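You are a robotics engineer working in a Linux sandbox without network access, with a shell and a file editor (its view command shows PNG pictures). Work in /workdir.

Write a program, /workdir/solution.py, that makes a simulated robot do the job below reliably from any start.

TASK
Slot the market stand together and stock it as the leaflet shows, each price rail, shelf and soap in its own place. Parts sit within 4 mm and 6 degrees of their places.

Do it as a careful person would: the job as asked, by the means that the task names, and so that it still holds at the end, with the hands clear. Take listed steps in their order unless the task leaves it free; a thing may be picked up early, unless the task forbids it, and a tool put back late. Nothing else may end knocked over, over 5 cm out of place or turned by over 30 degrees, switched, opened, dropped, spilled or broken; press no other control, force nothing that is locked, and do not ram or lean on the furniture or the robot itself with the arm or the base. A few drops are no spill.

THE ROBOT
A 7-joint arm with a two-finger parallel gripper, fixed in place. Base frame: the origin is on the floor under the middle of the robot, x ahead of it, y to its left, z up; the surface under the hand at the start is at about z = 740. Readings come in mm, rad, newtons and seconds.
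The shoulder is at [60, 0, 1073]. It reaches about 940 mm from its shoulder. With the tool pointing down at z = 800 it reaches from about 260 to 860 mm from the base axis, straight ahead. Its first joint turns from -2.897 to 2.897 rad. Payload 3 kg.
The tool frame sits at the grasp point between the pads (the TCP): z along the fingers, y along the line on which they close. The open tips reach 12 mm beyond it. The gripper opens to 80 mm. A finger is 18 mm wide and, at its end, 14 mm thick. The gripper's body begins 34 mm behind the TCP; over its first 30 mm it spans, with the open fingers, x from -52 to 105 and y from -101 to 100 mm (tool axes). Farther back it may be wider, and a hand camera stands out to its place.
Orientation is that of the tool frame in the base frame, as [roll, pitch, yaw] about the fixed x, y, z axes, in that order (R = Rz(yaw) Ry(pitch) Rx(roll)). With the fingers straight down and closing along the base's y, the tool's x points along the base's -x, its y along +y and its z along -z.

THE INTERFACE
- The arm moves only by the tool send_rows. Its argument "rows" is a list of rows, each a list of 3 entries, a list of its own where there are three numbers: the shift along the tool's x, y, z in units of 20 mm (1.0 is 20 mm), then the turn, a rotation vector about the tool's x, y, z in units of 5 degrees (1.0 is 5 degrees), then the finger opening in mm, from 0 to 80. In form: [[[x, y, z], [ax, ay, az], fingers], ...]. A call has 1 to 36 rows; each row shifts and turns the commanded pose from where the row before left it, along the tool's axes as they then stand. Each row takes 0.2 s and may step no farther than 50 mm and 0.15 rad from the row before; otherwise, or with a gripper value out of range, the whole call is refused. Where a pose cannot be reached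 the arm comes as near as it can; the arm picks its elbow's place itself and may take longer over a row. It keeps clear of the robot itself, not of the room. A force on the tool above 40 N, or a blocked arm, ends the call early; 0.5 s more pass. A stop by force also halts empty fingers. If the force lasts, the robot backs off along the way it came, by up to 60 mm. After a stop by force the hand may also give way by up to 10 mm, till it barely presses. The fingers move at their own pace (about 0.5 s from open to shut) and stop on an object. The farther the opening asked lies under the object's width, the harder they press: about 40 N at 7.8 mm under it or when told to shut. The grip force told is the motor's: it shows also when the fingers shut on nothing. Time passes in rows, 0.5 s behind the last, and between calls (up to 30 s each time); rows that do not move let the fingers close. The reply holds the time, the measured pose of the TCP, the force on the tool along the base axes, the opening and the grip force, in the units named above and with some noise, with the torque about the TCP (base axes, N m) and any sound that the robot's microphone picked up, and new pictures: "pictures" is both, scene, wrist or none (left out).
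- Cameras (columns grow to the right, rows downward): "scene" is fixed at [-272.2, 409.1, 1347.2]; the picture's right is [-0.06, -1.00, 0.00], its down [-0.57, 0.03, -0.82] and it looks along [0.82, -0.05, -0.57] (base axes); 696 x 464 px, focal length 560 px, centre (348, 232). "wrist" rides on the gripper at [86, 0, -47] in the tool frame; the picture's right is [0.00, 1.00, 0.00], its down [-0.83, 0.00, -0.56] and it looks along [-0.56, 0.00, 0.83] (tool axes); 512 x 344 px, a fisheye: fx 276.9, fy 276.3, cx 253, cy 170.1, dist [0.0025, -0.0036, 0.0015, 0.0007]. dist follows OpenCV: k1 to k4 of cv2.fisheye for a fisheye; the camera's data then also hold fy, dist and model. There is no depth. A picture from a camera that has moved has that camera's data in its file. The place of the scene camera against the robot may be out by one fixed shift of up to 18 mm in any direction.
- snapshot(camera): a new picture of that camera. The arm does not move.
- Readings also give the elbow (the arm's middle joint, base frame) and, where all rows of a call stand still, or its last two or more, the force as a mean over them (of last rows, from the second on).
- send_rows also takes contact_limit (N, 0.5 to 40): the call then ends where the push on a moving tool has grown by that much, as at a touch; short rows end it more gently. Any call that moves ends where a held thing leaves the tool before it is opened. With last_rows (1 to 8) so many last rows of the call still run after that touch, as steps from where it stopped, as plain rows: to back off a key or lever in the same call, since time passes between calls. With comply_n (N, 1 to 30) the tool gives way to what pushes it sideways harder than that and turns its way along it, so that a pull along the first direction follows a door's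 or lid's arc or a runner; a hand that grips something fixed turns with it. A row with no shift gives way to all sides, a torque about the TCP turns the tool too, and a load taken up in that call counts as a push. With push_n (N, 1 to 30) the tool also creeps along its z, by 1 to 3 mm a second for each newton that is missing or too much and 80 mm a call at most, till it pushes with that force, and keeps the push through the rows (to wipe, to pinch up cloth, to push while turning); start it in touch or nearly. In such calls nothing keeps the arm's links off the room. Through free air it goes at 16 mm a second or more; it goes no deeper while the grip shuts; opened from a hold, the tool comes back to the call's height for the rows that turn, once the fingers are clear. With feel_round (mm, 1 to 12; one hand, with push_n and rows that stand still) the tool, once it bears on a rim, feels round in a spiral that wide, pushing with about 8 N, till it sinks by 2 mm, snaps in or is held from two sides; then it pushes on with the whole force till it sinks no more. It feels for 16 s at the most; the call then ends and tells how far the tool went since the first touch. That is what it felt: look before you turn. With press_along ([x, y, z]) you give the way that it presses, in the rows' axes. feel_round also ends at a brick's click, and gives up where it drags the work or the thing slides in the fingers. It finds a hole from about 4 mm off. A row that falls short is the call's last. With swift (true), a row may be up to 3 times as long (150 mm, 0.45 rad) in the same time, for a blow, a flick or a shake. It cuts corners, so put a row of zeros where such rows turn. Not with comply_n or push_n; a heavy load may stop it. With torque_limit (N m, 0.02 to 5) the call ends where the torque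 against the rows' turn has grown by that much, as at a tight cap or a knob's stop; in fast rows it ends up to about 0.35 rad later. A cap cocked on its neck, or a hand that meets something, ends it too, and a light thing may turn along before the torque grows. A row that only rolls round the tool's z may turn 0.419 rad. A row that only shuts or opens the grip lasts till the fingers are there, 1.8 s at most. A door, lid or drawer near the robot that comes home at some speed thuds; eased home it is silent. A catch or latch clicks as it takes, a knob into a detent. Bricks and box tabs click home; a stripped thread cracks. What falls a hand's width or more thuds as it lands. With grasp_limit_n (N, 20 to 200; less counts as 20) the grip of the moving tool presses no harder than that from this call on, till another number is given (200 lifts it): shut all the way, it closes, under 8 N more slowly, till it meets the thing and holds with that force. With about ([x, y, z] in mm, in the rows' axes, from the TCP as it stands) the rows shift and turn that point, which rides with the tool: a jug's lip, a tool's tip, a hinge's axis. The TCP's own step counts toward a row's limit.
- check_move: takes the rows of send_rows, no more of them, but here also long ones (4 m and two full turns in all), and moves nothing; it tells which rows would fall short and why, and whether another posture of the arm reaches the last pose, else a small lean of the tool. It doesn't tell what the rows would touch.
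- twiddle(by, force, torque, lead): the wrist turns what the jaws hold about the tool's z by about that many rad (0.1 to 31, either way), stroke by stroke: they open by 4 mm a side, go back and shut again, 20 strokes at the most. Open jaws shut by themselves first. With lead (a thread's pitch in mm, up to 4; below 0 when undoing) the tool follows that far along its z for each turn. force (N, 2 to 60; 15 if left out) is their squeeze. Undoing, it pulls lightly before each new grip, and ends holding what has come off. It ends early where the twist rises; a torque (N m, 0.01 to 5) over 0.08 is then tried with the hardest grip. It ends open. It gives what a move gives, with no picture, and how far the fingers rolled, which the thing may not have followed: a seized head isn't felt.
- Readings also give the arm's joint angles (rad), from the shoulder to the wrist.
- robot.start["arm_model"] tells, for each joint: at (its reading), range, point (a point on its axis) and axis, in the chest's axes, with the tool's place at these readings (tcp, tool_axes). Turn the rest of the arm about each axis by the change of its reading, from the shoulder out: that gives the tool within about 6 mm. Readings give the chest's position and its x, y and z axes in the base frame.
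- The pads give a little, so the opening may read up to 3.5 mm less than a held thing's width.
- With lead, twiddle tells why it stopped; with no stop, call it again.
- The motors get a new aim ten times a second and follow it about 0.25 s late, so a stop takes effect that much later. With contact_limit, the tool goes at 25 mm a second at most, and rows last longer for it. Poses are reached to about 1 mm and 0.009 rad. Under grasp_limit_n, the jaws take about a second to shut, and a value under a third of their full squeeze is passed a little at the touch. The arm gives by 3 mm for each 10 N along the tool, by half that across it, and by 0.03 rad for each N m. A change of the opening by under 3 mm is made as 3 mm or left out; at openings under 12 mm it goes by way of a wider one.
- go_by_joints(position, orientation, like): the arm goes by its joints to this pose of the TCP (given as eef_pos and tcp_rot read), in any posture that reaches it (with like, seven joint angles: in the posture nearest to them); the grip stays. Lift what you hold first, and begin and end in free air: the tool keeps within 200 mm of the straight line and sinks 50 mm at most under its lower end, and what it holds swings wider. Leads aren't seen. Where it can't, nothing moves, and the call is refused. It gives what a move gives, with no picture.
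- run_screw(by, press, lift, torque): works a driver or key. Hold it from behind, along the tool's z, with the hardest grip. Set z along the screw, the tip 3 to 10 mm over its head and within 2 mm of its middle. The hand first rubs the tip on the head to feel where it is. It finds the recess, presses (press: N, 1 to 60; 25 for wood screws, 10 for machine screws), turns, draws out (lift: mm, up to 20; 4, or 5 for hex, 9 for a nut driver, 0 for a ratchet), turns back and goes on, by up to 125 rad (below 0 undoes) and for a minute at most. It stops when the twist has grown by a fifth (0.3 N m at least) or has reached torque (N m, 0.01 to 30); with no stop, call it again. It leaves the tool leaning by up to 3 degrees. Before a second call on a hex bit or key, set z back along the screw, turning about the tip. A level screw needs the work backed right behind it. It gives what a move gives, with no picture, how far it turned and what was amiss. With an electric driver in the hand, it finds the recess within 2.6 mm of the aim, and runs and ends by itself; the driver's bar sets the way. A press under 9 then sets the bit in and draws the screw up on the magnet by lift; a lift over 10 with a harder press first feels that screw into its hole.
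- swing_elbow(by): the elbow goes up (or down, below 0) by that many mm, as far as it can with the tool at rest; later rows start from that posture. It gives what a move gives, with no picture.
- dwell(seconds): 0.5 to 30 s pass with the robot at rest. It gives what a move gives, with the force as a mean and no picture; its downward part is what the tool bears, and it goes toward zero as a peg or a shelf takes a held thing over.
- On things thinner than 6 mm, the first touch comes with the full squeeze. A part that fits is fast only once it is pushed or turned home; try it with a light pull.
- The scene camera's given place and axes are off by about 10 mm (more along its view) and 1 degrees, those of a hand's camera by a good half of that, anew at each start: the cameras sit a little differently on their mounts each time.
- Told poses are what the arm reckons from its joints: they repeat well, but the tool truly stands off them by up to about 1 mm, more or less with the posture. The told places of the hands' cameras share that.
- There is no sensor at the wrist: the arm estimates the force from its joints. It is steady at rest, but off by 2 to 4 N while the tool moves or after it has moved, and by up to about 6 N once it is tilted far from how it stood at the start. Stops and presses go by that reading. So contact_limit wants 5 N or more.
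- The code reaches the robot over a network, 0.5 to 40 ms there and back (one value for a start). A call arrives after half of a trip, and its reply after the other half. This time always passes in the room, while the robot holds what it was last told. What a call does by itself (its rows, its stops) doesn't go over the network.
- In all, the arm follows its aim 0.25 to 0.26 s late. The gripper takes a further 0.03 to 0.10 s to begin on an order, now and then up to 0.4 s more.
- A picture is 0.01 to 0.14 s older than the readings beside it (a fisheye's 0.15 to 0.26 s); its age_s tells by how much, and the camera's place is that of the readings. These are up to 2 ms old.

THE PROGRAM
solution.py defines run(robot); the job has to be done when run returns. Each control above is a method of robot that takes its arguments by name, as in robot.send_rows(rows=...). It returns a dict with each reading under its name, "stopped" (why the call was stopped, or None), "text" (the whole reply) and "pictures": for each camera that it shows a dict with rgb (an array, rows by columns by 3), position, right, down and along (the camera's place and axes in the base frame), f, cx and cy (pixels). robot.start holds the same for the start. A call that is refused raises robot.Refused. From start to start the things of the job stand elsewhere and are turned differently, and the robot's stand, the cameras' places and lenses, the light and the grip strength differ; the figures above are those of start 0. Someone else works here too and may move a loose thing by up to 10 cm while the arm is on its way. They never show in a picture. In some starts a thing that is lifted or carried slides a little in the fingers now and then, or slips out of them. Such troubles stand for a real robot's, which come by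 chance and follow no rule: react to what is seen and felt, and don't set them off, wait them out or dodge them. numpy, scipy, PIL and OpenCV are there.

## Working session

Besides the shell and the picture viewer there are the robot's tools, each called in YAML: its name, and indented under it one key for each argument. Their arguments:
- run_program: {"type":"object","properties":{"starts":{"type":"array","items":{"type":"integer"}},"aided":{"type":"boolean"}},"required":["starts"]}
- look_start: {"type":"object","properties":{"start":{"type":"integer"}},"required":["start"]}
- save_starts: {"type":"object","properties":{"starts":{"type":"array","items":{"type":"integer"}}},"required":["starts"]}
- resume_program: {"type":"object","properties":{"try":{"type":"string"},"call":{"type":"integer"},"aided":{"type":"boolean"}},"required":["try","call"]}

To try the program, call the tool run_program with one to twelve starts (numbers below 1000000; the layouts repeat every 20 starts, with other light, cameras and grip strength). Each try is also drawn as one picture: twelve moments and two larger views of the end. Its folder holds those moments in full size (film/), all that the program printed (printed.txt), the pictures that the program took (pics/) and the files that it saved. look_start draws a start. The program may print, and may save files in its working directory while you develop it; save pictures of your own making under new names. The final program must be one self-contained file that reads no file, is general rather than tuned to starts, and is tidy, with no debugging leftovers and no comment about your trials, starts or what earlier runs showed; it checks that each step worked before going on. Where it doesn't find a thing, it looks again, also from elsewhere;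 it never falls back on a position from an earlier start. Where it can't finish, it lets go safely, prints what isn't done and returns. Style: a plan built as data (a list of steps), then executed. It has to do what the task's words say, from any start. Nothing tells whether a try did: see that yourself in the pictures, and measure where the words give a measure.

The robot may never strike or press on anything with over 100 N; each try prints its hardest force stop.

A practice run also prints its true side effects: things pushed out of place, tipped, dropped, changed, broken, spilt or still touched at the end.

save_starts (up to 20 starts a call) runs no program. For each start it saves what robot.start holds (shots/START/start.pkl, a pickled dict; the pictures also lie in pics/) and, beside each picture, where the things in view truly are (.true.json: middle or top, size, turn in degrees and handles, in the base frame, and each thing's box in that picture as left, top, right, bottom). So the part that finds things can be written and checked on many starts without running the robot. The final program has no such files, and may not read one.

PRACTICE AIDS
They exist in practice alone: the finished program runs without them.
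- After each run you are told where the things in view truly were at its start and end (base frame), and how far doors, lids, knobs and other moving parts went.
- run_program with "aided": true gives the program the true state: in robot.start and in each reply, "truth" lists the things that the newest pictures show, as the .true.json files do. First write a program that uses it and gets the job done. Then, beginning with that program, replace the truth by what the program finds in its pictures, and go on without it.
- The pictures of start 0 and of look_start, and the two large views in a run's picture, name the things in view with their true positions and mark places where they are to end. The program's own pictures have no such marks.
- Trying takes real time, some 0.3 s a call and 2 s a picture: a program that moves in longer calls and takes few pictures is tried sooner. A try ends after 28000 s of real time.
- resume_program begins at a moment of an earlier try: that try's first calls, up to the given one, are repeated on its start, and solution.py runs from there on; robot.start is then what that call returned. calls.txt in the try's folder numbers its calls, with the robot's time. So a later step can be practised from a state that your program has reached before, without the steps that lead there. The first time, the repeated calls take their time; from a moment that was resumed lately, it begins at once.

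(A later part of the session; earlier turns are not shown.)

```bash
cd /workdir && cat src/a_geometry.py src/b_shapes.py src/c_camera.py
```

```text
"""Slot the market stand together and stock it as its leaflet shows.

The hand camera is calibrated on the stand's base, every part is found by its colour and
measured by fitting its edges, and a plan of steps (part, seat) is carried out.  Each part
is measured again in the hand just above its seat, felt home, and checked by eye.
Lengths are in mm; a pose is a 4 x 4 matrix; a part's origin is the middle of its underside.
"""
import copy
import itertools
from dataclasses import dataclass, field
from functools import cache, cached_property

import cv2
import numpy as np
from scipy.ndimage import map_coordinates
from scipy.spatial import ConvexHull, cKDTree
from scipy.spatial.transform import Rotation

# ---------------------------------------------------------------- poses

UP = np.array([0.0, 0.0, 1.0])


def pose(x=0.0, y=0.0, z=0.0, yaw=0.0, pitch=0.0, roll=0.0):
    """A pose from a place and angles in degrees."""
    T = np.eye(4)
    T[:3, :3] = Rotation.from_euler("xyz", [roll, pitch, yaw], degrees=True).as_matrix()
    T[:3, 3] = x, y, z
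    return T


def twist(v):
    """A pose from a shift and a rotation vector."""
    T = np.eye(4)
    T[:3, :3] = cv2.Rodrigues(np.asarray(v[3:], float))[0]
    T[:3, 3] = v[:3]
    return T


def untwist(T):
    return np.r_[T[:3, 3], Rotation.from_matrix(T[:3, :3]).as_rotvec()]


def inv(T):
    out = np.eye(4)
    out[:3, :3] = T[:3, :3].T
    out[:3, 3] = -T[:3, :3].T @ T[:3, 3]
    return out


def apply(T, points):
    return np.asarray(points, float) @ T[:3, :3].T + T[:3, 3]


def shifted(T, by):
    """T moved along the base axes."""
    out = T.copy()
    out[:3, 3] += by
    return out


def raised(T, dz):
    return shifted(T, dz * UP)


def between(A, B, s):
    """The pose a share s of the way from A to B."""
    return A @ twist(s * untwist(inv(A) @ B))


def yaw_of(T):
    return float(np.degrees(np.arctan2(T[1, 0], T[0, 0])))


def tilt_of(T):
    return float(np.degrees(np.arccos(np.clip(T[2, 2], -1, 1))))


def wrap(angle, period=360.0):
    return (angle + period / 2) % period - period / 2


def unit(v):
    return v / (np.linalg.norm(v, axis=-1, keepdims=True) + 1e-12)


def gap(A, B):
    """Distance between two poses' origins."""
    return float(np.linalg.norm(A[:3, 3] - B[:3, 3]))


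def turn_between(A, B):
    return float(np.degrees(np.linalg.norm(untwist(inv(A) @ B)[3:])))


# ---------------------------------------------------------------- the parts' shapes

GROOVE_X = 96.0                       # the side panels stand this far from the middle
GROOVE_FLOOR = 4.0
RISERS = (-90.0, -38.0, 14.0)         # where each step of a panel begins ...
TREADS = (51.0, 91.0, 131.0)          # ... and how high it is
POST_Y, POST_TOP, POST_SLOT_Y, POST_SLOT_FLOOR = 66.0, 191.0, 78.0, 171.0
SLOT_AT, TAB_AT, TAB_HEIGHT = 9.0, 25.0, 8.0
RAIL_HEIGHT, SIGN_HEIGHT, SIGN_NOTCH = 34.0, 80.0, 16.0
SHELF_THICK, POCKET_FLOOR = 9.0, 5.0
POCKETS = {"tin": (-60.0, 0.0, 60.0), "soap": (-60.0, 0.0, 60.0), "candle": (-42.0, 42.0)}
CANDLE_RADIUS, CANDLE_HEIGHT = 20.0, 43.5
PANEL_PITCH = 52.0                    # in their rack
FAR = 30.0                            # clearances count up to this
PLAN_SCALE = 0.342                    # of the leaflet's view from above


@dataclass
class Shape:
    """Boxes that fill a thing, points on its edges and coloured points on its faces.

    An edge row holds the point, the edge's direction, the normals of the two faces that
    meet there and a vector across each of these faces.
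    """
    boxes: np.ndarray
    edges: np.ndarray
    paint: list = field(default_factory=list)
    round: bool = False

    def __post_init__(self):
        self.boxes = np.array(self.boxes, float).reshape(-1, 2, 3)
        self.low, self.high = self.boxes[:, 0].min(0), self.boxes[:, 1].max(0)
        self.middle = (self.low + self.high) / 2
        self.radius = float(np.linalg.norm(self.high - self.middle))

    @cached_property
    def skin(self):
        points = np.vstack([box_skin(*box, max(5.0, self.radius / 30)) for box in self.boxes])
        if self.round:
            points[:, :2] = unit(points[:, :2]) * abs(points[:, :2]).max(1, keepdims=True)
        return points

    def distance(self, points):
        """How near the nearest of the points comes; below zero if it is inside."""
        near = points[(abs(points - self.middle) < self.high - self.middle + FAR).all(1)]
        if self.round:
            near = np.c_[np.linalg.norm(near[:, :2], axis=1), 0 * near[:, 0], near[:, 2]]
        out = np.maximum(self.boxes[:, 0] - near[:, None], near[:, None] - self.boxes[:, 1])
        lengths = np.linalg.norm(np.maximum(out, 0), axis=-1) + np.minimum(out.max(-1), 0)
        return float(lengths.min(initial=FAR))


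def lattice(low, high, step):
    axes = [np.linspace(a, b, int(np.ceil((b - a) / step)) + 1) for a, b in zip(low, high)]
    return np.stack(np.meshgrid(*axes, indexing="ij"), -1).reshape(-1, len(axes))


def box_skin(low, high, step=9.0):
    points = lattice(low, high, step)
    return points[((points == low) | (points == high)).any(1)]


def edge(a, b, normals, across, margin=1.5):
    length = np.linalg.norm(b - a)
    margin = min(margin, length / 2)
    count = 1 if length < 3 else max(4, int(length / 3))
    at = margin + (length - 2 * margin) * (np.arange(count) + 0.5) / count
    along = (b - a) / length
    return [[a + s * along, along, *normals, *across] for s in at]


def prism(outline, axis, low, high, smooth=False, hole=False):
    """Edges of an anticlockwise outline drawn out along an axis; of a hole, those round its floor."""
    others = [i for i in range(3) if i != axis]
    up = np.eye(3)[axis]
    corners = np.zeros((len(outline), 3))
    corners[:, others] = outline
    sides = np.roll(corners, -1, 0) - corners
    normals = np.zeros_like(sides)
    normals[:, others] = unit(sides[:, others[::-1]] * [1, -1]) * (-1 if hole else 1)
    depth, rows = (high - low) * up, []
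    for i, (a, side, n) in enumerate(zip(corners, sides, normals)):
        if hole:
            rows += edge(a + high * up, a + side + high * up, (up, n), (0 * n, 0 * n))
            rows += edge(a + low * up, a + side + low * up, (n, n), (8 * n, 8 * n))
            continue
        rows += edge(a + high * up, a + side + high * up, (up, n), (-8 * n, -depth))
        rows += edge(a + low * up, a + side + low * up, (-up, n), (-8 * n, depth))
        flat = smooth or n @ normals[i - 1] > 0.9
        across = (0 * side, 0 * side) if flat else (side, -sides[i - 1])
        rows += edge(a + low * up, a + high * up, (n, normals[i - 1]), across, 1.0)
    return np.array(rows)


def oblong(x, y, width, depth):
    return np.array([[-1, -1], [1, -1], [1, 1], [-1, 1]]) * [width / 2, depth / 2] + [x, y]


def circle(x, radius, count=56):
    angles = 2 * np.pi * np.arange(count) / count
    return np.c_[x + radius * np.cos(angles), radius * np.sin(angles)]


def level(outline, z):
    return np.c_[outline, np.full(len(outline), z)]


def base_shape():
    top = lattice((-116, -94, 20), (116, 94, 20), 22)
    ends = np.vstack([lattice((x, -84, 20), (x, 84, 20), 14) for x in (-GROOVE_X, GROOVE_X)])
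    around = box_skin(np.array([-130.0, -108, 0]), np.array([130.0, 108, 40]), 20)
    around = around[(around[:, 2] == 20)] * [1, 1, 0.5]
    paint = [("walnut", top[abs(abs(top[:, 0]) - GROOVE_X) > 8], 1.0), ("dark", ends, 0.3),
             ("table", around, 0.7)]
    return Shape([(-122, -100, 0), (122, 100, 20)], prism(oblong(0, 0, 244, 200), 2, 0, 20), paint)


def panel_shape():
    top, boxes = [], []
    for y, z in zip(RISERS, TREADS):
        slot, tab, floor = y + SLOT_AT, y + TAB_AT, z - RAIL_HEIGHT / 2
        top += [(y, z), (slot - 3.3, z), (slot - 3.3, floor), (slot + 3.3, floor), (slot + 3.3, z),
                (tab - 8, z), (tab - 8, z + TAB_HEIGHT), (tab + 8, z + TAB_HEIGHT), (tab + 8, z),
                (y + 52, z)]
    floor = POST_SLOT_FLOOR
    top += [(POST_Y, POST_TOP), (74.7, POST_TOP), (74.7, floor), (81.3, floor), (81.3, POST_TOP),
            (90, POST_TOP)]
    for (y0, z0), (y1, _) in zip(top, top[1:]):
        if y1 > y0:
            boxes.append([(-3, y0, 0), (3, y1, z0)])
    inside = np.vstack([lattice((0, a[1] + 2, b[2] - 3), (0, b[1] - 2, b[2] - 3), 8) for a, b in boxes]
                       + [lattice((0, y, 26), (0, y, z), 16)
                          for y, z in ((-87, 45), (-35, 85), (17, 125), (69, 185), (87, 185))])
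    beside = np.vstack([lattice((0, y + 8, z + 22), (0, y + 40, z + 22), 10)
                        for y, z in zip(RISERS, TREADS)] + [lattice((0, 98, 30), (0, 98, 190), 16)])
    edges = prism(np.array([(-90, 0), (90, 0)] + top[::-1], float), 0, -3, 3)
    return Shape(boxes, edges, [("birch", inside, 1.0), ("birch", beside, -0.3)])


def plate_shape(colour, height, notch, arch=0.0):
    """A price rail or the sign: a plate along x with two notches in its lower edge."""
    foot, boxes = [(-112, 0)], []
    for x in (-GROOVE_X, GROOVE_X):
        foot += [(x - 3.3, 0), (x - 3.3, notch), (x + 3.3, notch), (x + 3.3, 0)]
    xs = 112 * np.cos(np.linspace(0, np.pi, 25 if arch else 2))
    zs = height - arch * (1 - np.sqrt(1 - (xs / 112) ** 2))
    for i in range(0, len(xs) - 1, 3):
        j = min(i + 3, len(xs) - 1)
        boxes.append([(xs[j], -3, 0), (xs[i], 3, min(zs[i], zs[j]))])
    edges = prism(np.array(foot + [(112, 0)] + list(zip(xs, zs))), 1, -3, 3)
    brow = height - arch - 2
    inside = lattice((-109, 0, brow), (109, 0, brow), 6)
    if arch:
        inside = np.vstack([inside, lattice((-50, 0, height - 5), (50, 0, height - 5), 10)])
    beyond = np.array([(s * x, 0, brow) for s in (-1, 1) for x in (116, 120, 124)])
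    return Shape(boxes, edges, [(colour, inside, 1.0), (colour, beyond, -0.2)])


def shelf_shape(ware):
    pockets = [oblong(x, 0, 41.6, 21.8) if ware == "soap" else circle(x, 18.7 if ware == "tin" else 20.6)
               for x in POCKETS[ware]]
    edges = [prism(oblong(0, 0, 230, 50), 2, 0, SHELF_THICK)]
    edges += [prism(p, 2, POCKET_FLOOR, SHELF_THICK, hole=True) for p in pockets]
    top = lattice((-111, -22, SHELF_THICK), (111, 22, SHELF_THICK), 7.5)
    inward = np.max([[cv2.pointPolygonTest(p.astype(np.float32), (x, y), True) for x, y, _ in top]
                     for p in pockets], 0)
    paint = [("walnut", top[inward < -2], 0.6), ("birch", top[inward > 3] - 2 * UP, 0.6),
             ("birch", top[inward < -2], -0.6)]
    half = pockets[0][:, 1].max()
    xs = [-115, *(f(p[:, 0]) for p in pockets for f in (min, max)), 115]
    boxes = [[(-115, -25, 0), (115, 25, POCKET_FLOOR)]]
    boxes += [[(-115, y0, 0), (115, y1, SHELF_THICK)] for y0, y1 in ((-25, -half), (half, 25))]
    boxes += [[(x0, -25, 0), (x1, 25, SHELF_THICK)] for x0, x1 in zip(xs[::2], xs[1::2])]
    return Shape(boxes, np.vstack(edges), paint)


def soap_shape(colour):
    inside = lattice((-18, -8, 4), (18, 8, 45), 12)
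    beside = level(circle(0, 1, 16) * [29, 17], 46)
    return Shape([(-20, -10, 0), (20, 10, 46)], prism(oblong(0, 0, 40, 20), 2, 0, 46),
                 [(colour, inside, 1.2), (colour, beside, -0.3)])


def candle_shape():
    edges = prism(circle(0, CANDLE_RADIUS), 2, 2.5, CANDLE_HEIGHT, smooth=True)
    inside = np.vstack([level(circle(0, r, 12), z) for r, z in ((18, 5), (18, 24), (18, 43), (8, 43))])
    return Shape([(-20, -20, 0), (20, 20, CANDLE_HEIGHT)], edges[edges[:, 2, 2] > -0.5],
                 [("lilac", inside, 1.2), ("lilac", level(circle(0, 26, 16), 43), -0.3)], True)


def tin_shape():
    """Its metal mirrors what stands round it, so only the lid's label gives an edge."""
    edges = prism(circle(0, 15.7), 2, 0, 22, smooth=True)
    edges = edges[edges[:, 2, 2] > 0.5]
    edges[:, 3], edges[:, 4:] = UP, 6 * edges[:, 3:4]
    inside = np.vstack([level(circle(0, r, 14), 22) for r in (14, 11, 6)])
    return Shape([(-18, -18, 0), (18, 18, 22)], edges,
                 [("label", inside, 1.2), ("label", level(circle(0, 23, 16), 22), -1.0)], True)


def leaflet_shape():
    """The board, about the middle of its view from above, which lies in the x-y plane."""
    rim = oblong(0, 0, 244 * PLAN_SCALE, 200 * PLAN_SCALE)
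    ring = np.vstack([np.linspace(a, b, 8) for a, b in zip(rim, np.roll(rim, 1, 0))])
    edges = prism(rim, 2, -1, 0)
    edges = edges[edges[:, 2, 2] > 0.5]
    edges[:, 3], edges[:, 4:] = UP, 6 * edges[:, 3:4]
    dots = PLAN_SCALE * np.array([(x, y + TAB_AT, 0) for x in (-54, -48, 48, 54) for y in RISERS])
    paint = [("ink", level(0.9 * ring, 0), 0.4), ("paper", level(1.14 * ring, 0), 0.4), ("ware", dots, 0.4)]
    return Shape([(-315, -50, -8), (113, 300, -0.5)], edges, paint)


def block(width, depth, height):
    return Shape([(-width / 2, -depth / 2, 0), (width / 2, depth / 2, height)],
                 prism(oblong(0, 0, width, depth), 2, 0, height))


def joined(pieces):
    """One shape from pairs of a shape and its pose, all square to each other."""
    boxes, edges, paint = [], [], []
    for shape, T in pieces:
        boxes.append(np.sort(apply(T, shape.boxes), axis=1))
        edges.append(shape.edges @ T[:3, :3].T + np.outer(np.eye(6)[0], T[:3, 3]))
        paint += [(colour, apply(T, points), weight / len(pieces)) for colour, points, weight in shape.paint]
    return Shape(np.vstack(boxes), np.vstack(edges), paint)


def panel_pair_shape():
    """Both panels, as they stand in their rack."""
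    shape = joined([(panel_shape(), pose(x, 0, GROOVE_FLOOR)) for x in (-PANEL_PITCH / 2, PANEL_PITCH / 2)])
    rack = [lattice((x, -94, 20), (x, 94, 20), 16) for x in (-38, 38)] + [lattice((-16, -94, 20), (16, -60, 20), 12)]
    shape.paint.append(("grey", np.vstack(rack), 0.6))
    return shape


SOAPS = ("green", "pink", "blue")
RAIL_COLOUR = {"tin": "yellow", "soap": "teal", "candle": "purple"}
SHAPES = {
    "base": base_shape(),
    "panel": panel_shape(),
    "sign": plate_shape("rose", SIGN_HEIGHT, SIGN_NOTCH, arch=20.0),
    "candle": candle_shape(),
    "tin": tin_shape(),
    "leaflet": leaflet_shape(),
    "panel pair": panel_pair_shape(),
    **{f"{ware} rail": plate_shape(colour, RAIL_HEIGHT, RAIL_HEIGHT / 2) for ware, colour in RAIL_COLOUR.items()},
    **{f"{ware} shelf": shelf_shape(ware) for ware in POCKETS},
    **{f"{colour} soap": soap_shape(colour) for colour in SOAPS},
}


@cache
def hand_shape(opening):
    """The gripper in the tool frame: body, cameras, wrist and fingers."""
    boxes = [[(-22, -101, -60), (22, 101, -34)], [(-32, -103, -125), (32, 103, -60)],
             [(-55, -48, -125), (-22, 48, -52)], [(68, -17, -75), (106, 17, -33)],
             [(32, -10, -125), (90, 10, -75)], [(-65, -65, -300), (65, 65, -125)]]
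    for side in (-1, 1):
        for inner, outer, half, z0, z1 in ((0, 14, 9, -8, 12), (5, 20, 10, -15, -8), (8, 27, 11, -34, -15)):
            y0, y1 = sorted((side * (opening / 2 + inner), side * (opening / 2 + outer)))
            boxes.append([(-half, y0, z0), (half, y1, z1)])
    return Shape(boxes, np.zeros((0, 6, 3)))


@dataclass(eq=False)
class Thing:
    kind: str
    shape: Shape
    T: np.ndarray
    seat: np.ndarray = None       # its pose in the base's frame, once it has been put there

    @property
    def family(self):
        return self.kind.split()[-1]

    @property
    def middle(self):
        return apply(self.T, self.shape.middle)


def clearance(shape, T, things):
    """The room between a shape at T and the things."""
    middle, back = apply(T, shape.middle), inv(T)
    points = [apply(back @ thing.T, thing.shape.skin) for thing in things
              if np.linalg.norm(thing.middle - middle) < thing.shape.radius + shape.radius + FAR]
    return shape.distance(np.vstack(points)) if points else FAR


# ---------------------------------------------------------------- pictures and edge fitting


class View:
    """One picture.  `mount` is shared by a camera's pictures and holds its calibration."""

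    def __init__(self, picture, mount=None, tool=None, opening=80.0):
        self.rgb = np.asarray(picture["rgb"])
        self.smooth = cv2.GaussianBlur(self.rgb.astype(np.float32), (0, 0), 0.7)
        u, _, vt = np.linalg.svd(np.array([picture["right"], picture["down"], picture["along"]]).T)
        self.told = np.eye(4)
        self.told[:3, :3], self.told[:3, 3] = u @ vt, picture["position"]
        self.focal = np.array([picture["f"], picture.get("fy", picture["f"])])
        self.centre = np.array([picture["cx"], picture["cy"]])
        self.dist = picture["dist"] if picture.get("model") == "fisheye" else None
        self.mount = np.zeros(6) if mount is None else mount
        self.tool, self.opening = tool, opening
        self.classes = self.free = None

    @property
    def T(self):
        return self.told @ twist(self.mount)

    def from_tool(self):
        """The same picture with the tool's frame for the base frame."""
        view = copy.copy(self)
        view.told, view.tool = inv(self.tool) @ self.told, np.eye(4)
        return view

    def project(self, points):
        local = apply(inv(self.T), points)
        if self.dist is None:
            return local[..., :2] / np.maximum(local[..., 2:], 1e-3) * self.focal + self.centre
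        r = np.hypot(local[..., 0], local[..., 1]) + 1e-9
        angle = np.arctan2(r, local[..., 2])
        bent = angle * np.polyval([*self.dist[::-1], 1.0], angle ** 2)
        return local[..., :2] * (bent / r)[..., None] * self.focal + self.centre

    def rays(self, pixels):
        flat = (np.asarray(pixels, float) - self.centre) / self.focal
        if self.dist is not None:
            bent = np.linalg.norm(flat, axis=-1, keepdims=True) + 1e-9
            angle = bent / np.polyval([*self.dist[::-1], 1.0], bent ** 2)
            flat = flat / bent * np.tan(angle)
        return unit(np.concatenate([flat, np.ones_like(flat[..., :1])], -1)) @ self.T[:3, :3].T

    def on_level(self, pixels, z):
        """Where the pixels' rays meet the height z; far away where they don't."""
        rays, eye = self.rays(pixels), self.T[:3, 3]
        return eye + rays * ((z - eye[2]) / np.minimum(rays[..., 2:], -1e-3))

    def inside(self, pixels, margin=3):
        size = np.array(self.rgb.shape[1::-1])
        return ((pixels >= margin) & (pixels <= size - 1 - margin)).all(-1)

    def colours(self, pixels):
        return np.stack([map_coordinates(self.smooth[..., c], [pixels[..., 1], pixels[..., 0]],
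                                         order=1, mode="nearest") for c in range(3)], -1)

    def hidden(self, points, shape, T, grow):
        """Which points lie behind a shape whose boxes are grown by `grow`."""
        eye, local = apply(inv(T), self.T[:3, 3]), apply(inv(T), points)
        low, high = shape.boxes[:, 0] - grow, shape.boxes[:, 1] + grow
        apart = ((eye < low) | (eye > high)).any(1)
        rate = 1 / (local - eye + 1e-9)[:, None]
        t0, t1 = (low[apart] - eye) * rate, (high[apart] - eye) * rate
        enter, leave = np.minimum(t0, t1).max(-1), np.maximum(t0, t1).min(-1)
        return ((enter < leave) & (enter < 1) & (leave > 0)).any(1)

    def hand_mask(self, grow):
        """True in the pixels that the gripper may cover."""
        mask = np.zeros(self.rgb.shape[:2], np.uint8)
        if self.tool is not None:
            hand = hand_shape(round(self.opening))
            for low, high in hand.boxes[np.abs(hand.boxes[:, :, 0]).max(1) < 25]:
                pixels = self.project(apply(self.tool, box_skin(low - grow, high + grow)))
                corners = cv2.convexHull(pixels.astype(np.int32))
                if high[1] - low[1] < 100:
                    cv2.fillConvexPoly(mask, corners, 1)
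            rim = apply(self.tool, lattice((22 + grow, -110, -34 + grow), (22 + grow, 110, -34 + grow), 10))
            rim = np.vstack([self.project(rim), [(900, 900), (-400, 900)]])
            cv2.fillPoly(mask, [rim.astype(np.int32)], 1)
        return mask > 0


def visible_edges(view, shape, T, others=(), slack=1.0, usable=None):
    """The edge rows that show clearly in a view, and how near each one's neighbour edge is."""
    edges = shape.edges if usable is None else shape.edges[usable(shape.edges)]
    world = edges @ T[:3, :3].T
    points = world[:, 0] + T[:3, 3]
    sight = unit(view.T[:3, 3] - points)
    facing = np.einsum("nk,njk->nj", sight, world[:, 2:4]) > 0
    pixels = view.project(points)
    tangent = unit(view.project(points + 0.2 * world[:, 1]) - pixels)
    normal = tangent[:, ::-1] * [1, -1]
    widths = np.abs(np.einsum("njk,nk->nj", view.project(points[:, None] + world[:, 4:]) - pixels[:, None], normal))
    room = np.where(facing.all(1), widths.min(1), 99.0)
    keep = facing.any(1) & (room > 3.0) & view.inside(pixels, 5) & (abs((sight * world[:, 1]).sum(1)) < 0.97)
    index = np.flatnonzero(keep)
    column, row = np.round(pixels[index]).astype(int).T
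    index = index[~view.hand_mask(slack)[row, column]]
    if not shape.round:
        index = index[~view.hidden(points[index], shape, T, -0.25)]
    for other in others:
        index = index[~view.hidden(points[index], other.shape, other.T, slack)]
    return edges[index], room[index]


def match_edges(view, edges, room, T, reach):
    """Look across each edge for the picture's nearest clear step in colour."""
    points = apply(T, edges[:, 0])
    pixels = view.project(points)
    normal = unit(view.project(points + 0.2 * edges[:, 1] @ T[:3, :3].T) - pixels)[:, ::-1] * [1, -1]
    offsets = np.arange(-reach - 1, reach + 1.01, 0.5)
    profile = view.colours(pixels[:, None] + offsets[None, :, None] * normal[:, None])
    step = np.linalg.norm(profile[:, 2:] - profile[:, :-2], axis=-1)
    left, middle, right = step[:, :-2], step[:, 1:-1], step[:, 2:]
    offsets = offsets[2:-2]
    peaks = (middle >= left) & (middle > right) & (abs(offsets) < np.maximum(room[:, None] * 0.6, 2))
    merit = peaks * np.sqrt(middle) * np.exp(-0.5 * (offsets / (0.8 * reach)) ** 2)
    best = np.arange(len(points)), merit.argmax(1)
    left, middle, right = left[best], middle[best], right[best]
    offset = offsets[best[1]] + 0.25 * (left - right) / np.minimum(left - 2 * middle + right, -1e-6)
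    floor = 2.0 + 0.015 * profile.mean((1, 2))
    weight = np.clip(middle / floor - 1, 0, 3) / 3 * peaks[best]
    return pixels + np.clip(offset, -reach, reach)[:, None] * normal, normal, weight


def solve(residuals, x, sigma, weight, scale):
    """A few robust Gauss-Newton steps on x, which is drawn toward zero by the prior sigma."""
    steps = np.minimum(sigma, np.tile([0.1] * 3 + [1e-3] * 3, len(x) // 6))
    r = residuals(x)
    J = np.stack([(residuals(x + h * e) - r) / h for h, e in zip(steps, np.eye(len(x)))], 1)
    dx = np.zeros(len(x))
    for spread in (2 * scale, scale, scale, scale, scale):
        w = weight / (1 + ((r + J @ dx) / spread) ** 2) ** 2 / max(1.0, scale) ** 2
        information = J.T @ (J * w[:, None]) + np.diag(1 / sigma ** 2)
        dx = -np.linalg.solve(information, J.T @ (w * r) + x / sigma ** 2)
    return x + dx, r + J @ dx, np.linalg.inv(information)


@dataclass
class Fit:
    T: np.ndarray
    share: float          # of the edge points expected in view, those that were found
    count: int
    spread: np.ndarray    # standard deviations of the pose, in the thing's frame

    @property
    def good(self):
        return self.share > 0.45 and self.count > 25


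def spread_of(x, y, z, roll, pitch, yaw):
    return np.r_[x, y, z, np.radians([roll, pitch, yaw])]


def fit_edges(views, shape, T, sigma, others=(), reaches=(6, 4, 3, 2, 2), usable=None, about=None, slack=1.0):
    """Refine the pose T, whose errors about the point `about` are as large as sigma."""
    pivot = pose(*(shape.middle * [1, 1, 0] if about is None else about))
    x, found = np.zeros(6), Fit(T, 0.0, 0, sigma)

    def placed(x):
        return T @ pivot @ twist(x) @ inv(pivot)

    for turn, reach in enumerate(reaches):
        if turn < 3:
            shown = [visible_edges(v, shape, placed(x), others, slack, usable) for v in views]
        matches = [(v, e[:, 0], *match_edges(v, e, room, placed(x), reach))
                   for v, (e, room) in zip(views, shown) if len(e)]
        if not matches:
            break
        weight = np.concatenate([m[-1] for m in matches])

        def residuals(x):
            return np.concatenate([((v.project(apply(placed(x), p)) - seen) * n).sum(1)
                                   for v, p, seen, n, _ in matches])

        x, r, covariance = solve(residuals, x, sigma, weight, reach / 2)
        hits = (abs(r) < 1.0) & (weight > 0)
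        found = Fit(placed(x), float(hits.mean()), int(hits.sum()), np.sqrt(np.diag(covariance)))
    return found


def calibrate(views, base_in_view, table, table_spread):
    """The camera's mount and the base's pose, from the base as each view alone shows it."""
    shape, mount, T = SHAPES["base"], views[0].mount, base_in_view[0]
    T = pose(T[0, 3], T[1, 3], table, yaw_of(T))
    sigma = np.r_[spread_of(12, 12, 12, 1.5, 1.5, 1.5), spread_of(60, 60, table_spread, 0.05, 0.05, 5)]
    x = np.r_[mount, np.zeros(6)]
    for reach in (3, 2, 2):
        matches = []
        for view, seen_at in zip(views, base_in_view):
            edges, room = visible_edges(view, shape, seen_at, slack=12.0)
            matches.append((view, edges[:, 0], *match_edges(view, edges, room, seen_at, reach)))

        def residuals(x):
            mount[:] = x[:6]
            return np.concatenate([((v.project(apply(T @ twist(x[6:]), p)) - seen) * n).sum(1)
                                   for v, p, seen, n, _ in matches])

        weight = np.concatenate([m[-1] for m in matches])
        for scale in (30, 8, 2, 1) if reach == 3 else (1,):
            x = solve(residuals, x, sigma, weight, scale)[0]
        r = residuals(x)
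        base_in_view = [T @ twist(x[6:])] * len(views)
    return base_in_view[0], float(np.mean((abs(r) < 1.0) & (weight > 0)))
```

```bash
cd /workdir && cat src/d_search.py src/e_arm.py src/f_bench.py
```

```text
# ---------------------------------------------------------------- finding things by their colours

# Log of red / green, log of blue / green and log brightness, each against the table's; their spreads.
COLOURS = {
    "table": ((0.00, 0.00, -0.15), (0.05, 0.04, 0.35)),
    "walnut": ((0.50, -0.40, -0.60), (0.05, 0.06, 0.22)),
    "dark": ((0.55, -0.50, -1.60), (0.20, 0.20, 0.30)),
    "birch": ((0.40, -0.46, -0.20), (0.04, 0.05, 0.27)),
    "grey": ((0.25, -0.18, -0.60), (0.05, 0.05, 0.30)),
    "paper": ((0.22, -0.21, 0.30), (0.05, 0.05, 0.25)),
    "yellow": ((0.38, -1.20, -0.08), (0.07, 0.25, 0.30)),
    "teal": ((-0.50, -0.15, -0.45), (0.13, 0.05, 0.30)),
    "purple": ((0.52, 0.41, -0.35), (0.07, 0.06, 0.25)),
    "rose": ((0.40, -0.15, 0.00), (0.05, 0.04, 0.28)),
    "lilac": ((0.41, 0.16, 0.05), (0.05, 0.05, 0.30)),
    "green": ((-0.30, -0.58, -0.55), (0.14, 0.14, 0.35)),
    "pink": ((0.65, 0.07, -0.05), (0.08, 0.05, 0.30)),
    "blue": ((-0.32, 0.27, -0.40), (0.10, 0.05, 0.35)),
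}


def tints(rgb):
    logs = np.log(rgb + 6.0)
    return np.stack([logs[..., 0] - logs[..., 1], logs[..., 2] - logs[..., 1], logs.mean(-1)], -1)


def bluish(rgb):
    tint = tints(rgb)
    return (tint[..., 1] - tint[..., 0] > 0.09) & (tint[..., 0] < -0.03)


def classify(view, table_tint):
    """Give the view, for each colour, a picture of how surely each pixel has it."""
    tint = (tints(view.smooth) - table_tint).astype(np.float32)
    like = {name: np.exp(-0.5 * (((tint - np.float32(mean)) / np.float32(spread)) ** 2).sum(-1))
            for name, (mean, spread) in COLOURS.items()}
    total = sum(like.values()) + 0.004
    classes = {name: value / total for name, value in like.items()}
    glare = (view.smooth[..., 0] > 235) & (view.smooth[..., 1] > 205)
    classes["label"] = np.maximum(classes["yellow"], 0.7 * glare)
    classes["paper"] = np.maximum(classes["paper"], glare)
    classes["ink"] = classes["walnut"] + classes["dark"]
    classes["ware"] = sum(classes[name] for name in ("yellow", "lilac", *SOAPS))
    view.classes, view.free = classes, ~view.hand_mask(2.0)


def sample(view, colour, points):
    """How surely the points have the colour in a view, and which of them it shows."""
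    pixels = view.project(points)
    shown = view.inside(pixels, 0)
    column, row = np.moveaxis(np.round(pixels * shown[..., None]).astype(int), -1, 0)
    shown &= view.free[row, column]
    return view.classes[colour][row, column] * shown, shown


def likeness(views, shape, poses):
    """For each pose, how well the views bear out the shape's colours; about 1 at best."""
    score = np.zeros(len(poses))
    for colour, points, weight in shape.paint:
        points = points[::1 + len(points) // 90]
        world = points @ poses[:, :3, :3].transpose(0, 2, 1) + poses[:, None, :3, 3]
        hits, shown = np.sum([np.sum(sample(view, colour, world), -1) for view in views], 0)
        score += weight * hits / (shown + 0.15 * len(points))
    return score


def turned_to(rest, spots):
    """Poses for rows of x, y and yaw, of a thing whose height and tilt are those of `rest`."""
    poses = np.tile(np.eye(4), (len(spots), 1, 1))
    poses[:, :3, :3] = Rotation.from_euler("z", spots[:, 2:], degrees=True).as_matrix()
    poses[:, :2, 3] = spots[:, :2]
    return poses @ rest


def score_map(views, shape, rest, low, high, cell=4.0):
    """The best rough score of a thing at rest at each spot of a box, and the x, y and yaw that give it."""
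    pad = int(max(np.linalg.norm(points, axis=1).max() for _, points, _ in shape.paint) / cell) + 2
    xs, ys = (np.arange(a - pad * cell, b + (pad + 1) * cell, cell) for a, b in zip(low, high))
    grid = np.stack(np.meshgrid(xs, ys, indexing="ij"), -1)
    width, depth = len(xs) - 2 * pad, len(ys) - 2 * pad
    layers, probes = {}, []
    for colour, points, weight in shape.paint:
        points = apply(rest, points[::1 + len(points) // 70])
        for x, y, z in points:
            key = colour, round(z / 5) * 5
            if key not in layers:
                flat = level(grid.reshape(-1, 2), z)
                hits, shown = np.sum([sample(view, colour, flat) for view in views], 0)
                layers[key] = (hits / (shown + 0.15)).astype(np.float32).reshape(grid.shape[:2])
            probes.append((layers[key], np.float32(weight / len(points)), complex(x, y) / cell))
    best, best_yaw = np.full((width, depth), -9.0), np.zeros((width, depth))
    for yaw in [0.0] if shape.round else np.arange(-180, 180, 450 / min(shape.radius, 120)):
        total, turn = np.zeros((width, depth), np.float32), np.exp(1j * np.radians(yaw))
        for layer, weight, point in probes:
            i, j = pad + round((turn * point).real), pad + round((turn * point).imag)
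            total += weight * layer[i:i + width, j:j + depth]
        best_yaw[total > best] = yaw
        best = np.maximum(best, total)
    spots = np.dstack([grid[pad:-pad, pad:-pad], best_yaw])
    return best.ravel(), spots.reshape(-1, 3)


def search(views, shape, rest, low, high, allowed, keep=6):
    """The likeliest poses of a thing at rest, best first; `allowed` picks among rows of x, y."""
    scores, spots = score_map(views, shape, rest, low, high)
    chosen = allowed(spots[:, :2]) & (scores > 0.1)
    spots, found = spots[chosen][np.argsort(-scores[chosen])], []
    random = np.random.default_rng(0)
    while len(spots) and len(found) < keep:
        best = spots[0]
        spots = spots[np.linalg.norm((spots - best)[:, :2], axis=1) > 25]
        for spread in (4, 3, 2, 1):
            steps = random.normal(size=(60, 3)) * [spread, spread, spread * 50 / shape.radius * (not shape.round)]
            near = best + np.vstack([np.zeros(3), steps * random.integers(0, 2, steps.shape)])
            scores = likeness(views, shape, turned_to(rest, near))
            best = near[scores.argmax()]
        found.append((float(scores.max()), turned_to(rest, best[None])[0]))
    return sorted(found, key=lambda entry: -entry[0])


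# ---------------------------------------------------------------- the arm

SHOULDER = np.array([60.0, 0.0, 1073.0])
DOWN = pose(pitch=180)
CAMERA_AT, CAMERA_DIP = np.array([86.0, 0.0, -47.0]), 55.8
FINGER_TIP = 12.0


def hand_pose(point, heading, lean=0.0):
    """The tool at a point, its camera facing along `heading`, its body leaning to the camera's side."""
    return pose(*point, yaw=heading, pitch=-lean) @ DOWN


def bearing_of(point):
    return float(np.degrees(np.arctan2(point[1] - SHOULDER[1], point[0] - SHOULDER[0])))


def reach_margin(T):
    """How far a tool pose lies within the arm's reach and its wrist's turn, in mm or degrees."""
    x, y, z = apply(inv(T), SHOULDER) + [0, 0, 207]
    stretch = np.hypot(np.hypot(x, y) - 88, z)
    spin = wrap(np.degrees(np.arctan2(y, x)) - 45)
    return float(min(715 - stretch, stretch - 235, 158 - abs(spin)))


def to_polar(T):
    """Radius, bearing and height, the heading against the bearing, pitch and roll."""
    roll, pitch, yaw = Rotation.from_matrix((T @ DOWN)[:3, :3]).as_euler("xyz", degrees=True)
    bearing = bearing_of(T[:3, 3])
    radius = np.linalg.norm((T[:3, 3] - SHOULDER)[:2])
    return np.array([radius, bearing, T[2, 3], wrap(yaw - bearing - 45) + 45, pitch, roll])


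def from_polar(radius, bearing, z, spin, pitch, roll):
    return pose(*SHOULDER[:2], 0, bearing) @ pose(radius, 0, z, spin, pitch, roll) @ DOWN


def within_reach(polar):
    """The same polar pose, drawn in or pushed out until the arm reaches it."""
    polar = polar.copy()
    while reach_margin(from_polar(*polar)) < 3 and abs(polar[0] - 550) > 10:
        polar[0] += 8 * np.sign(550 - polar[0])
    return polar


def sweep(a, b, step):
    """Tool poses from one polar pose to another, round the robot."""
    change = abs(b - a)
    length = np.linalg.norm([change[0], np.radians(change[1]) * max(a[0], b[0]), change[2]])
    turn = np.linalg.norm([abs(b[1] + b[3] - a[1] - a[3]), change[4], change[5]])
    count = int(max(length / step, turn / (step / 5))) + 1
    return [from_polar(*within_reach(polar)) for polar in np.linspace(a, b, count + 1)[1:-1]] + [from_polar(*b)]


class Arm:
    def __init__(self, robot):
        self.robot, self.reading, self.opening = robot, robot.start, 80.0

    @property
    def tool(self):
        return pose(*self.reading["eef_pos"], *np.degrees(self.reading["tcp_rot"])[::-1])

    def follow(self, poses, pause=0, **limits):
        """Pass through the poses, one row each; False if something stopped the arm."""
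        poses = [self.tool, *poses]
        steps = [untwist(inv(a) @ b) for a, b in zip(poses, poses[1:])] + [np.zeros(6)] * pause
        rows = [[(s[:3] / 20).tolist(), (np.degrees(s[3:]) / 5).tolist(), float(self.opening)] for s in steps]
        for first in range(0, len(rows), 36):
            self.reading = self.robot.send_rows(rows=rows[first:first + 36], pictures="none", **limits)
            if self.reading["stopped"]:
                return False
        return True

    def line(self, goal, step=25.0, pause=1, **limits):
        start = self.tool
        count = int(max(gap(start, goal) / step, turn_between(start, goal) / 6)) + 1
        return self.follow([between(start, goal, (i + 1) / count) for i in range(count)], pause, **limits)

    def settle(self, goal):
        """Go to a pose nearby and take up what the joints leave over."""
        for _ in range(4):
            if gap(self.tool, goal) < 0.25 and turn_between(self.tool, goal) < 0.1 or not self.line(goal):
                break

    def feel(self, goal, step=2.0, force=8.0):
        """Go slowly until something is touched; True if nothing was."""
        return self.line(goal, step, 0, contact_limit=force)

    def grip(self, opening, force=200.0):
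        """Move the fingers; gives the opening that they reach."""
        self.opening = opening
        self.follow([], 1, grasp_limit_n=force)
        self.follow([], 3)
        return self.reading["opening"]


# ---------------------------------------------------------------- the table and what stands on it

TABLE = 740.0
REST_HEIGHT = {"panel": GROOVE_FLOOR, "rail": GROOVE_FLOOR, "sign": GROOVE_FLOOR, "shelf": 14.0, "leaflet": 45.0}
LEAST_SCORE = {"base": 1.4, "shelf": 0.7, "rail": 0.55, "sign": 0.55}
KIT = ["panel pair", "sign", *(f"{ware} rail" for ware in POCKETS), "candle shelf", "soap shelf", "tin shelf",
       *(f"{colour} soap" for colour in SOAPS), *["candle"] * 2, *["tin"] * 3]
RESTING = spread_of(8, 8, 0.5, 0.3, 0.3, 6)


class Trouble(Exception):
    """Something didn't go as planned."""


class Bench:
    """What is known of the table, and the looks and moves that rest on that."""

    def __init__(self, robot):
        self.robot, self.arm = robot, Arm(robot)
        self.mount, self.table = np.zeros(6), TABLE
        self.tint = self.outline = self.base = None
        self.things = []
        self.held = self.hold = None      # the thing in the hand and its pose in the tool frame

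    def besides(self, *these):
        return [thing for thing in self.things if thing not in these and thing is not self.held]

    def on_table(self, spots, margin=-25.0):
        return (spots @ self.outline.equations[:, :2].T + self.outline.equations[:, 2]).max(-1) < -margin

    def room(self, shape, T, *but):
        """The room between a shape at T and the table or anything on it."""
        middles, halves = shape.boxes.mean(1), np.diff(shape.boxes, axis=1)[:, 0] / 2
        lowest = (apply(T, middles)[:, 2] - halves @ abs(T[2, :3])).min()
        return min(lowest - self.table, clearance(shape, T, self.besides(*but)))

    def hand_room(self, tool):
        room = self.room(hand_shape(round(self.arm.reading["opening"])), tool)
        return min(room, self.room(self.held.shape, tool @ self.hold)) if self.held else room

    def travel(self, goal):
        """Go to a tool pose by the lowest way that keeps clear of everything."""
        a, b = to_polar(self.arm.tool), to_polar(goal)
        first, last = (min(18.0, self.hand_room(T)) - 1 for T in (self.arm.tool, goal))
        ways = [([a, b], [min(first, last) if gap(self.arm.tool, goal) < 90 else 20.0])]
        for rise, inward in itertools.product((0, 30, 60, 100, 150, 220), (0, 70)):
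            tops = [within_reach(np.r_[end[0] - inward, end[1], max(a[2], b[2]) + rise, end[3:]]) for end in (a, b)]
            ways.append(([a, *tops, b], [first, 20.0, last]))
        best = -np.inf
        for corners, needs in ways:
            legs = [sweep(p, q, 30.0) for p, q in zip(corners, corners[1:])]
            spare = min(self.hand_room(T) - need for leg, need in zip(legs, needs) for T in leg)
            if spare > best:
                best, path = spare, [T for leg in legs for T in leg + leg[-1:]]
            if spare >= 0:
                break
        if not self.arm.follow(path):
            raise Trouble(f"stopped on the way: {self.arm.reading['stopped']}")

    def picture(self):
        self.arm.follow([], 2)
        shot = self.robot.snapshot(camera="wrist")["pictures"]["wrist"]
        view = View(shot, self.mount, self.arm.tool, self.arm.reading["opening"])
        if self.tint is not None:
            classify(view, self.tint)
        return view

    def look_at(self, point, turn=0.0, dip=65.0, distance=280.0):
        """Take a picture of a point, from the robot's side or `turn` degrees round from it."""
        for flatter, farther, share in sorted(itertools.product((0, 10, -10, 20), (0, 50, 110), (1, 0.5, 0)),
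                                              key=lambda c: abs(c[0]) * 4 + c[1] - 150 * c[2]):
            heading = bearing_of(point) + turn * share
            T = hand_pose((0, 0, 0), heading, CAMERA_DIP - dip + flatter)
            eye = apply(pose(*point, heading, dip - flatter), (-distance - farther, 0, 0))
            T = shifted(T, eye - apply(T, CAMERA_AT))
            if reach_margin(T) > 0 and self.hand_room(T) > 20:
                self.travel(T)
                break
        return self.picture()

    def look_down(self, radius, bearing):
        """A picture from high above the table."""
        self.travel(from_polar(*within_reach(np.array([radius, bearing, TABLE + 350, 0, 14, 0]))))
        return self.picture()

    def rest(self, kind):
        family = kind.split()[-1]
        return pose(z=self.table + REST_HEIGHT.get(family, 0.0), roll=60.0 if family == "leaflet" else 0.0)

    def candidates(self, kind, views, near=None, margin=-25.0):
        corners = self.outline.points[self.outline.vertices]
        low, high = (corners.min(0) + margin, corners.max(0) - margin) if near is None else (near - 135, near + 135)
        found = search(views, SHAPES[kind], self.rest(kind), low, high, lambda spots: self.on_table(spots, margin))
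        return [(score, T) for score, T in found if score > LEAST_SCORE.get(kind.split()[-1], 0.4)]

    def spot(self, kind, views, lost=None):
        """The pose of a thing that is none of the known ones, or that of a lost thing; else None."""
        shape, others, best = SHAPES[kind], self.besides(lost), (0.0, None)
        solid = [t for t in others if t.family != "rack" or kind.split()[-1] not in REST_HEIGHT]
        for score, T in self.candidates(kind, views, lost and lost.T[:2, 3]):
            fit = fit_edges(views, shape, T, RESTING, others)
            if fit.good and clearance(shape, fit.T, solid) > -2.5 and score + fit.share > best[0]:
                best = score + fit.share, fit.T
        return best[1]

    def survey(self):
        """Look the table over, calibrate the hand camera and find everything."""
        scene = View(self.robot.start["pictures"]["scene"])
        spots = scene.on_level(np.argwhere(bluish(scene.smooth))[:, ::-1], TABLE) - SHOULDER
        spots = spots[np.linalg.norm(spots[:, :2], axis=1) < 850]
        bearing = np.mean(np.percentile(np.degrees(np.arctan2(spots[:, 1], spots[:, 0])), (1, 99))) if len(spots) else 0
        self.arm.line(raised(self.arm.tool, TABLE + 350 - self.arm.tool[2, 3]))
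        views = []
        for turns in ((30, 0, -30), (-60, 60), (90, -90)):
            views += [self.look_down(540, bearing + turn) for turn in turns]
            self.learn_table(views)
            found = self.candidates("base", views)
            if found:
                break
        else:
            raise Trouble("the base is nowhere to be seen")
        views = self.calibrate_on(found[0][1], views)
        self.learn_table(views)
        self.find_kit(views)
        return views

    def learn_table(self, views):
        pixels = np.vstack([view.smooth.reshape(-1, 3) for view in views])
        if not bluish(pixels).any():
            raise Trouble("the table is nowhere to be seen")
        self.tint, spots = np.median(tints(pixels[bluish(pixels)]), 0), []
        for view in views:
            classify(view, self.tint)
            bare = cv2.erode((view.classes["table"] > 0.8).astype(np.uint8), np.ones((5, 5)))
            spots.append(view.on_level(np.argwhere(bare)[::5, ::-1], self.table)[:, :2])
        spots = np.vstack(spots)
        self.outline = ConvexHull(spots[np.linalg.norm(spots - SHOULDER[:2], axis=1) < 1150])

    def calibrate_on(self, T, views):
        """Calibrate the camera on the base, whose height is felt with the fingertips."""
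        shape, top = SHAPES["base"], apply(T, (0, 0, 20))
        views = views + [self.look_at(top, *how, 300) for how in ((-75, 66), (0, 50), (85, 66), (0, 72))]
        self.arm.grip(0)
        self.travel(hand_pose(top + 45 * UP, bearing_of(top)))
        if self.arm.feel(raised(self.arm.tool, -70), 1.5, 6.0):
            raise Trouble("the base isn't where it was seen")
        self.table = self.arm.tool[2, 3] - FINGER_TIP - 20
        self.arm.line(raised(self.arm.tool, 40))
        self.arm.grip(80)
        for slack, reaches in ((1.0, (16, 12, 8, 4, 2, 2)), (0.4, (8, 4, 3, 2, 2)), (0.1, (4, 3, 2, 2))):
            fits = [fit_edges([view], shape, T, slack * spread_of(15, 15, 15, 2, 2, 3), (), reaches, slack=12.0)
                    for view in views]
            clear = [(view, fit.T) for view, fit in zip(views, fits) if fit.share > 0.8 and fit.count > 100]
            if len(clear) < 2:
                raise Trouble("the base doesn't show clearly")
            T = calibrate(*zip(*clear), self.table, 0.2)[0]
        self.base = Thing("base", shape, T, np.eye(4))
        self.things.append(self.base)
        return views

    def find_kit(self, views):
        """Find the parts; look from elsewhere while some are missing."""
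        missing, bearing = list(KIT), bearing_of(self.base.middle)
        for radius, turn in [(None, 0), *itertools.product((400, 720), (35, 5, -25))]:
            views = views if radius is None else [self.look_down(radius, bearing + turn)]
            for kind in list(missing):
                T = self.spot(kind, views)
                if T is not None:
                    missing.remove(kind)
                    self.add(kind, T)
            if not missing:
                break

    def add(self, kind, T):
        """Note a thing and the rack that it rests in."""
        flat = pose(T[0, 3], T[1, 3], self.table, yaw_of(T))
        if kind == "panel pair":
            self.things += [Thing("panel", SHAPES["panel"], T @ pose(x, 0, GROOVE_FLOOR))
                            for x in (-PANEL_PITCH / 2, PANEL_PITCH / 2)]
            self.things.append(Thing("rack", block(90, 200, 20), flat))
            return
        self.things.append(Thing(kind, SHAPES[kind], T))
        if self.things[-1].family in ("rail", "sign"):
            self.things.append(Thing("rack", block(240, 30, 12), flat))
        if self.things[-1].family == "shelf":
            self.things.append(Thing("rack", block(124, 80, 13), flat))

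    def read_leaflet(self, views):
        """The wares from the lowest tier up, and the soaps from left to right."""
        shape, bearing = SHAPES["leaflet"], bearing_of(self.base.middle)
        leaflet = Thing("leaflet", shape, None)
        for turn in (0, 15, -15, 30, -30):
            readings = []
            for _, T in self.candidates("leaflet", views, margin=-80.0):
                fit = fit_edges(views, shape, T, spread_of(8, 4, 6, 1, 3, 3))
                readings.append((*read_plan(views, fit.T), fit.T))
            quality, wares, soaps, T = max(readings, key=lambda reading: reading[0], default=(0,) * 4)
            if quality > 0.4:
                leaflet.T = T
                self.things = [*self.besides(leaflet), leaflet]
            if quality > 0.6:
                return wares, soaps
            ahead = apply(pose(*SHOULDER[:2], self.table + 45, bearing + turn), (880, 0, 0))
            views = [self.look_at(T[:3, 3] if quality > 0.4 else ahead, turn, 48, 280 if quality > 0.4 else 400)]
        raise Trouble("the leaflet can't be read")


def read_plan(views, T):
    """The order of the tiers and of the soaps that best fits the leaflet's view from above."""
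    @cache
    def shown(colour, x, tier):
        dot = apply(T, level(oblong(x, RISERS[tier] + TAB_AT, 12, 3) * PLAN_SCALE, 0))
        hits, count = np.sum([np.sum(sample(view, colour, dot), -1) for view in views], 0)
        return hits / max(count, 1)

    def quality(wares, soaps):
        dots = {"tin": ["yellow"] * 3, "candle": ["lilac"] * 2, "soap": soaps}
        return min(np.mean([shown(colour, x, tier) for colour, x in zip(dots[ware], POCKETS[ware])])
                   for tier, ware in enumerate(wares))

    return max((quality(wares, soaps), wares, soaps)
               for wares in itertools.permutations(POCKETS) for soaps in itertools.permutations(SOAPS))
```

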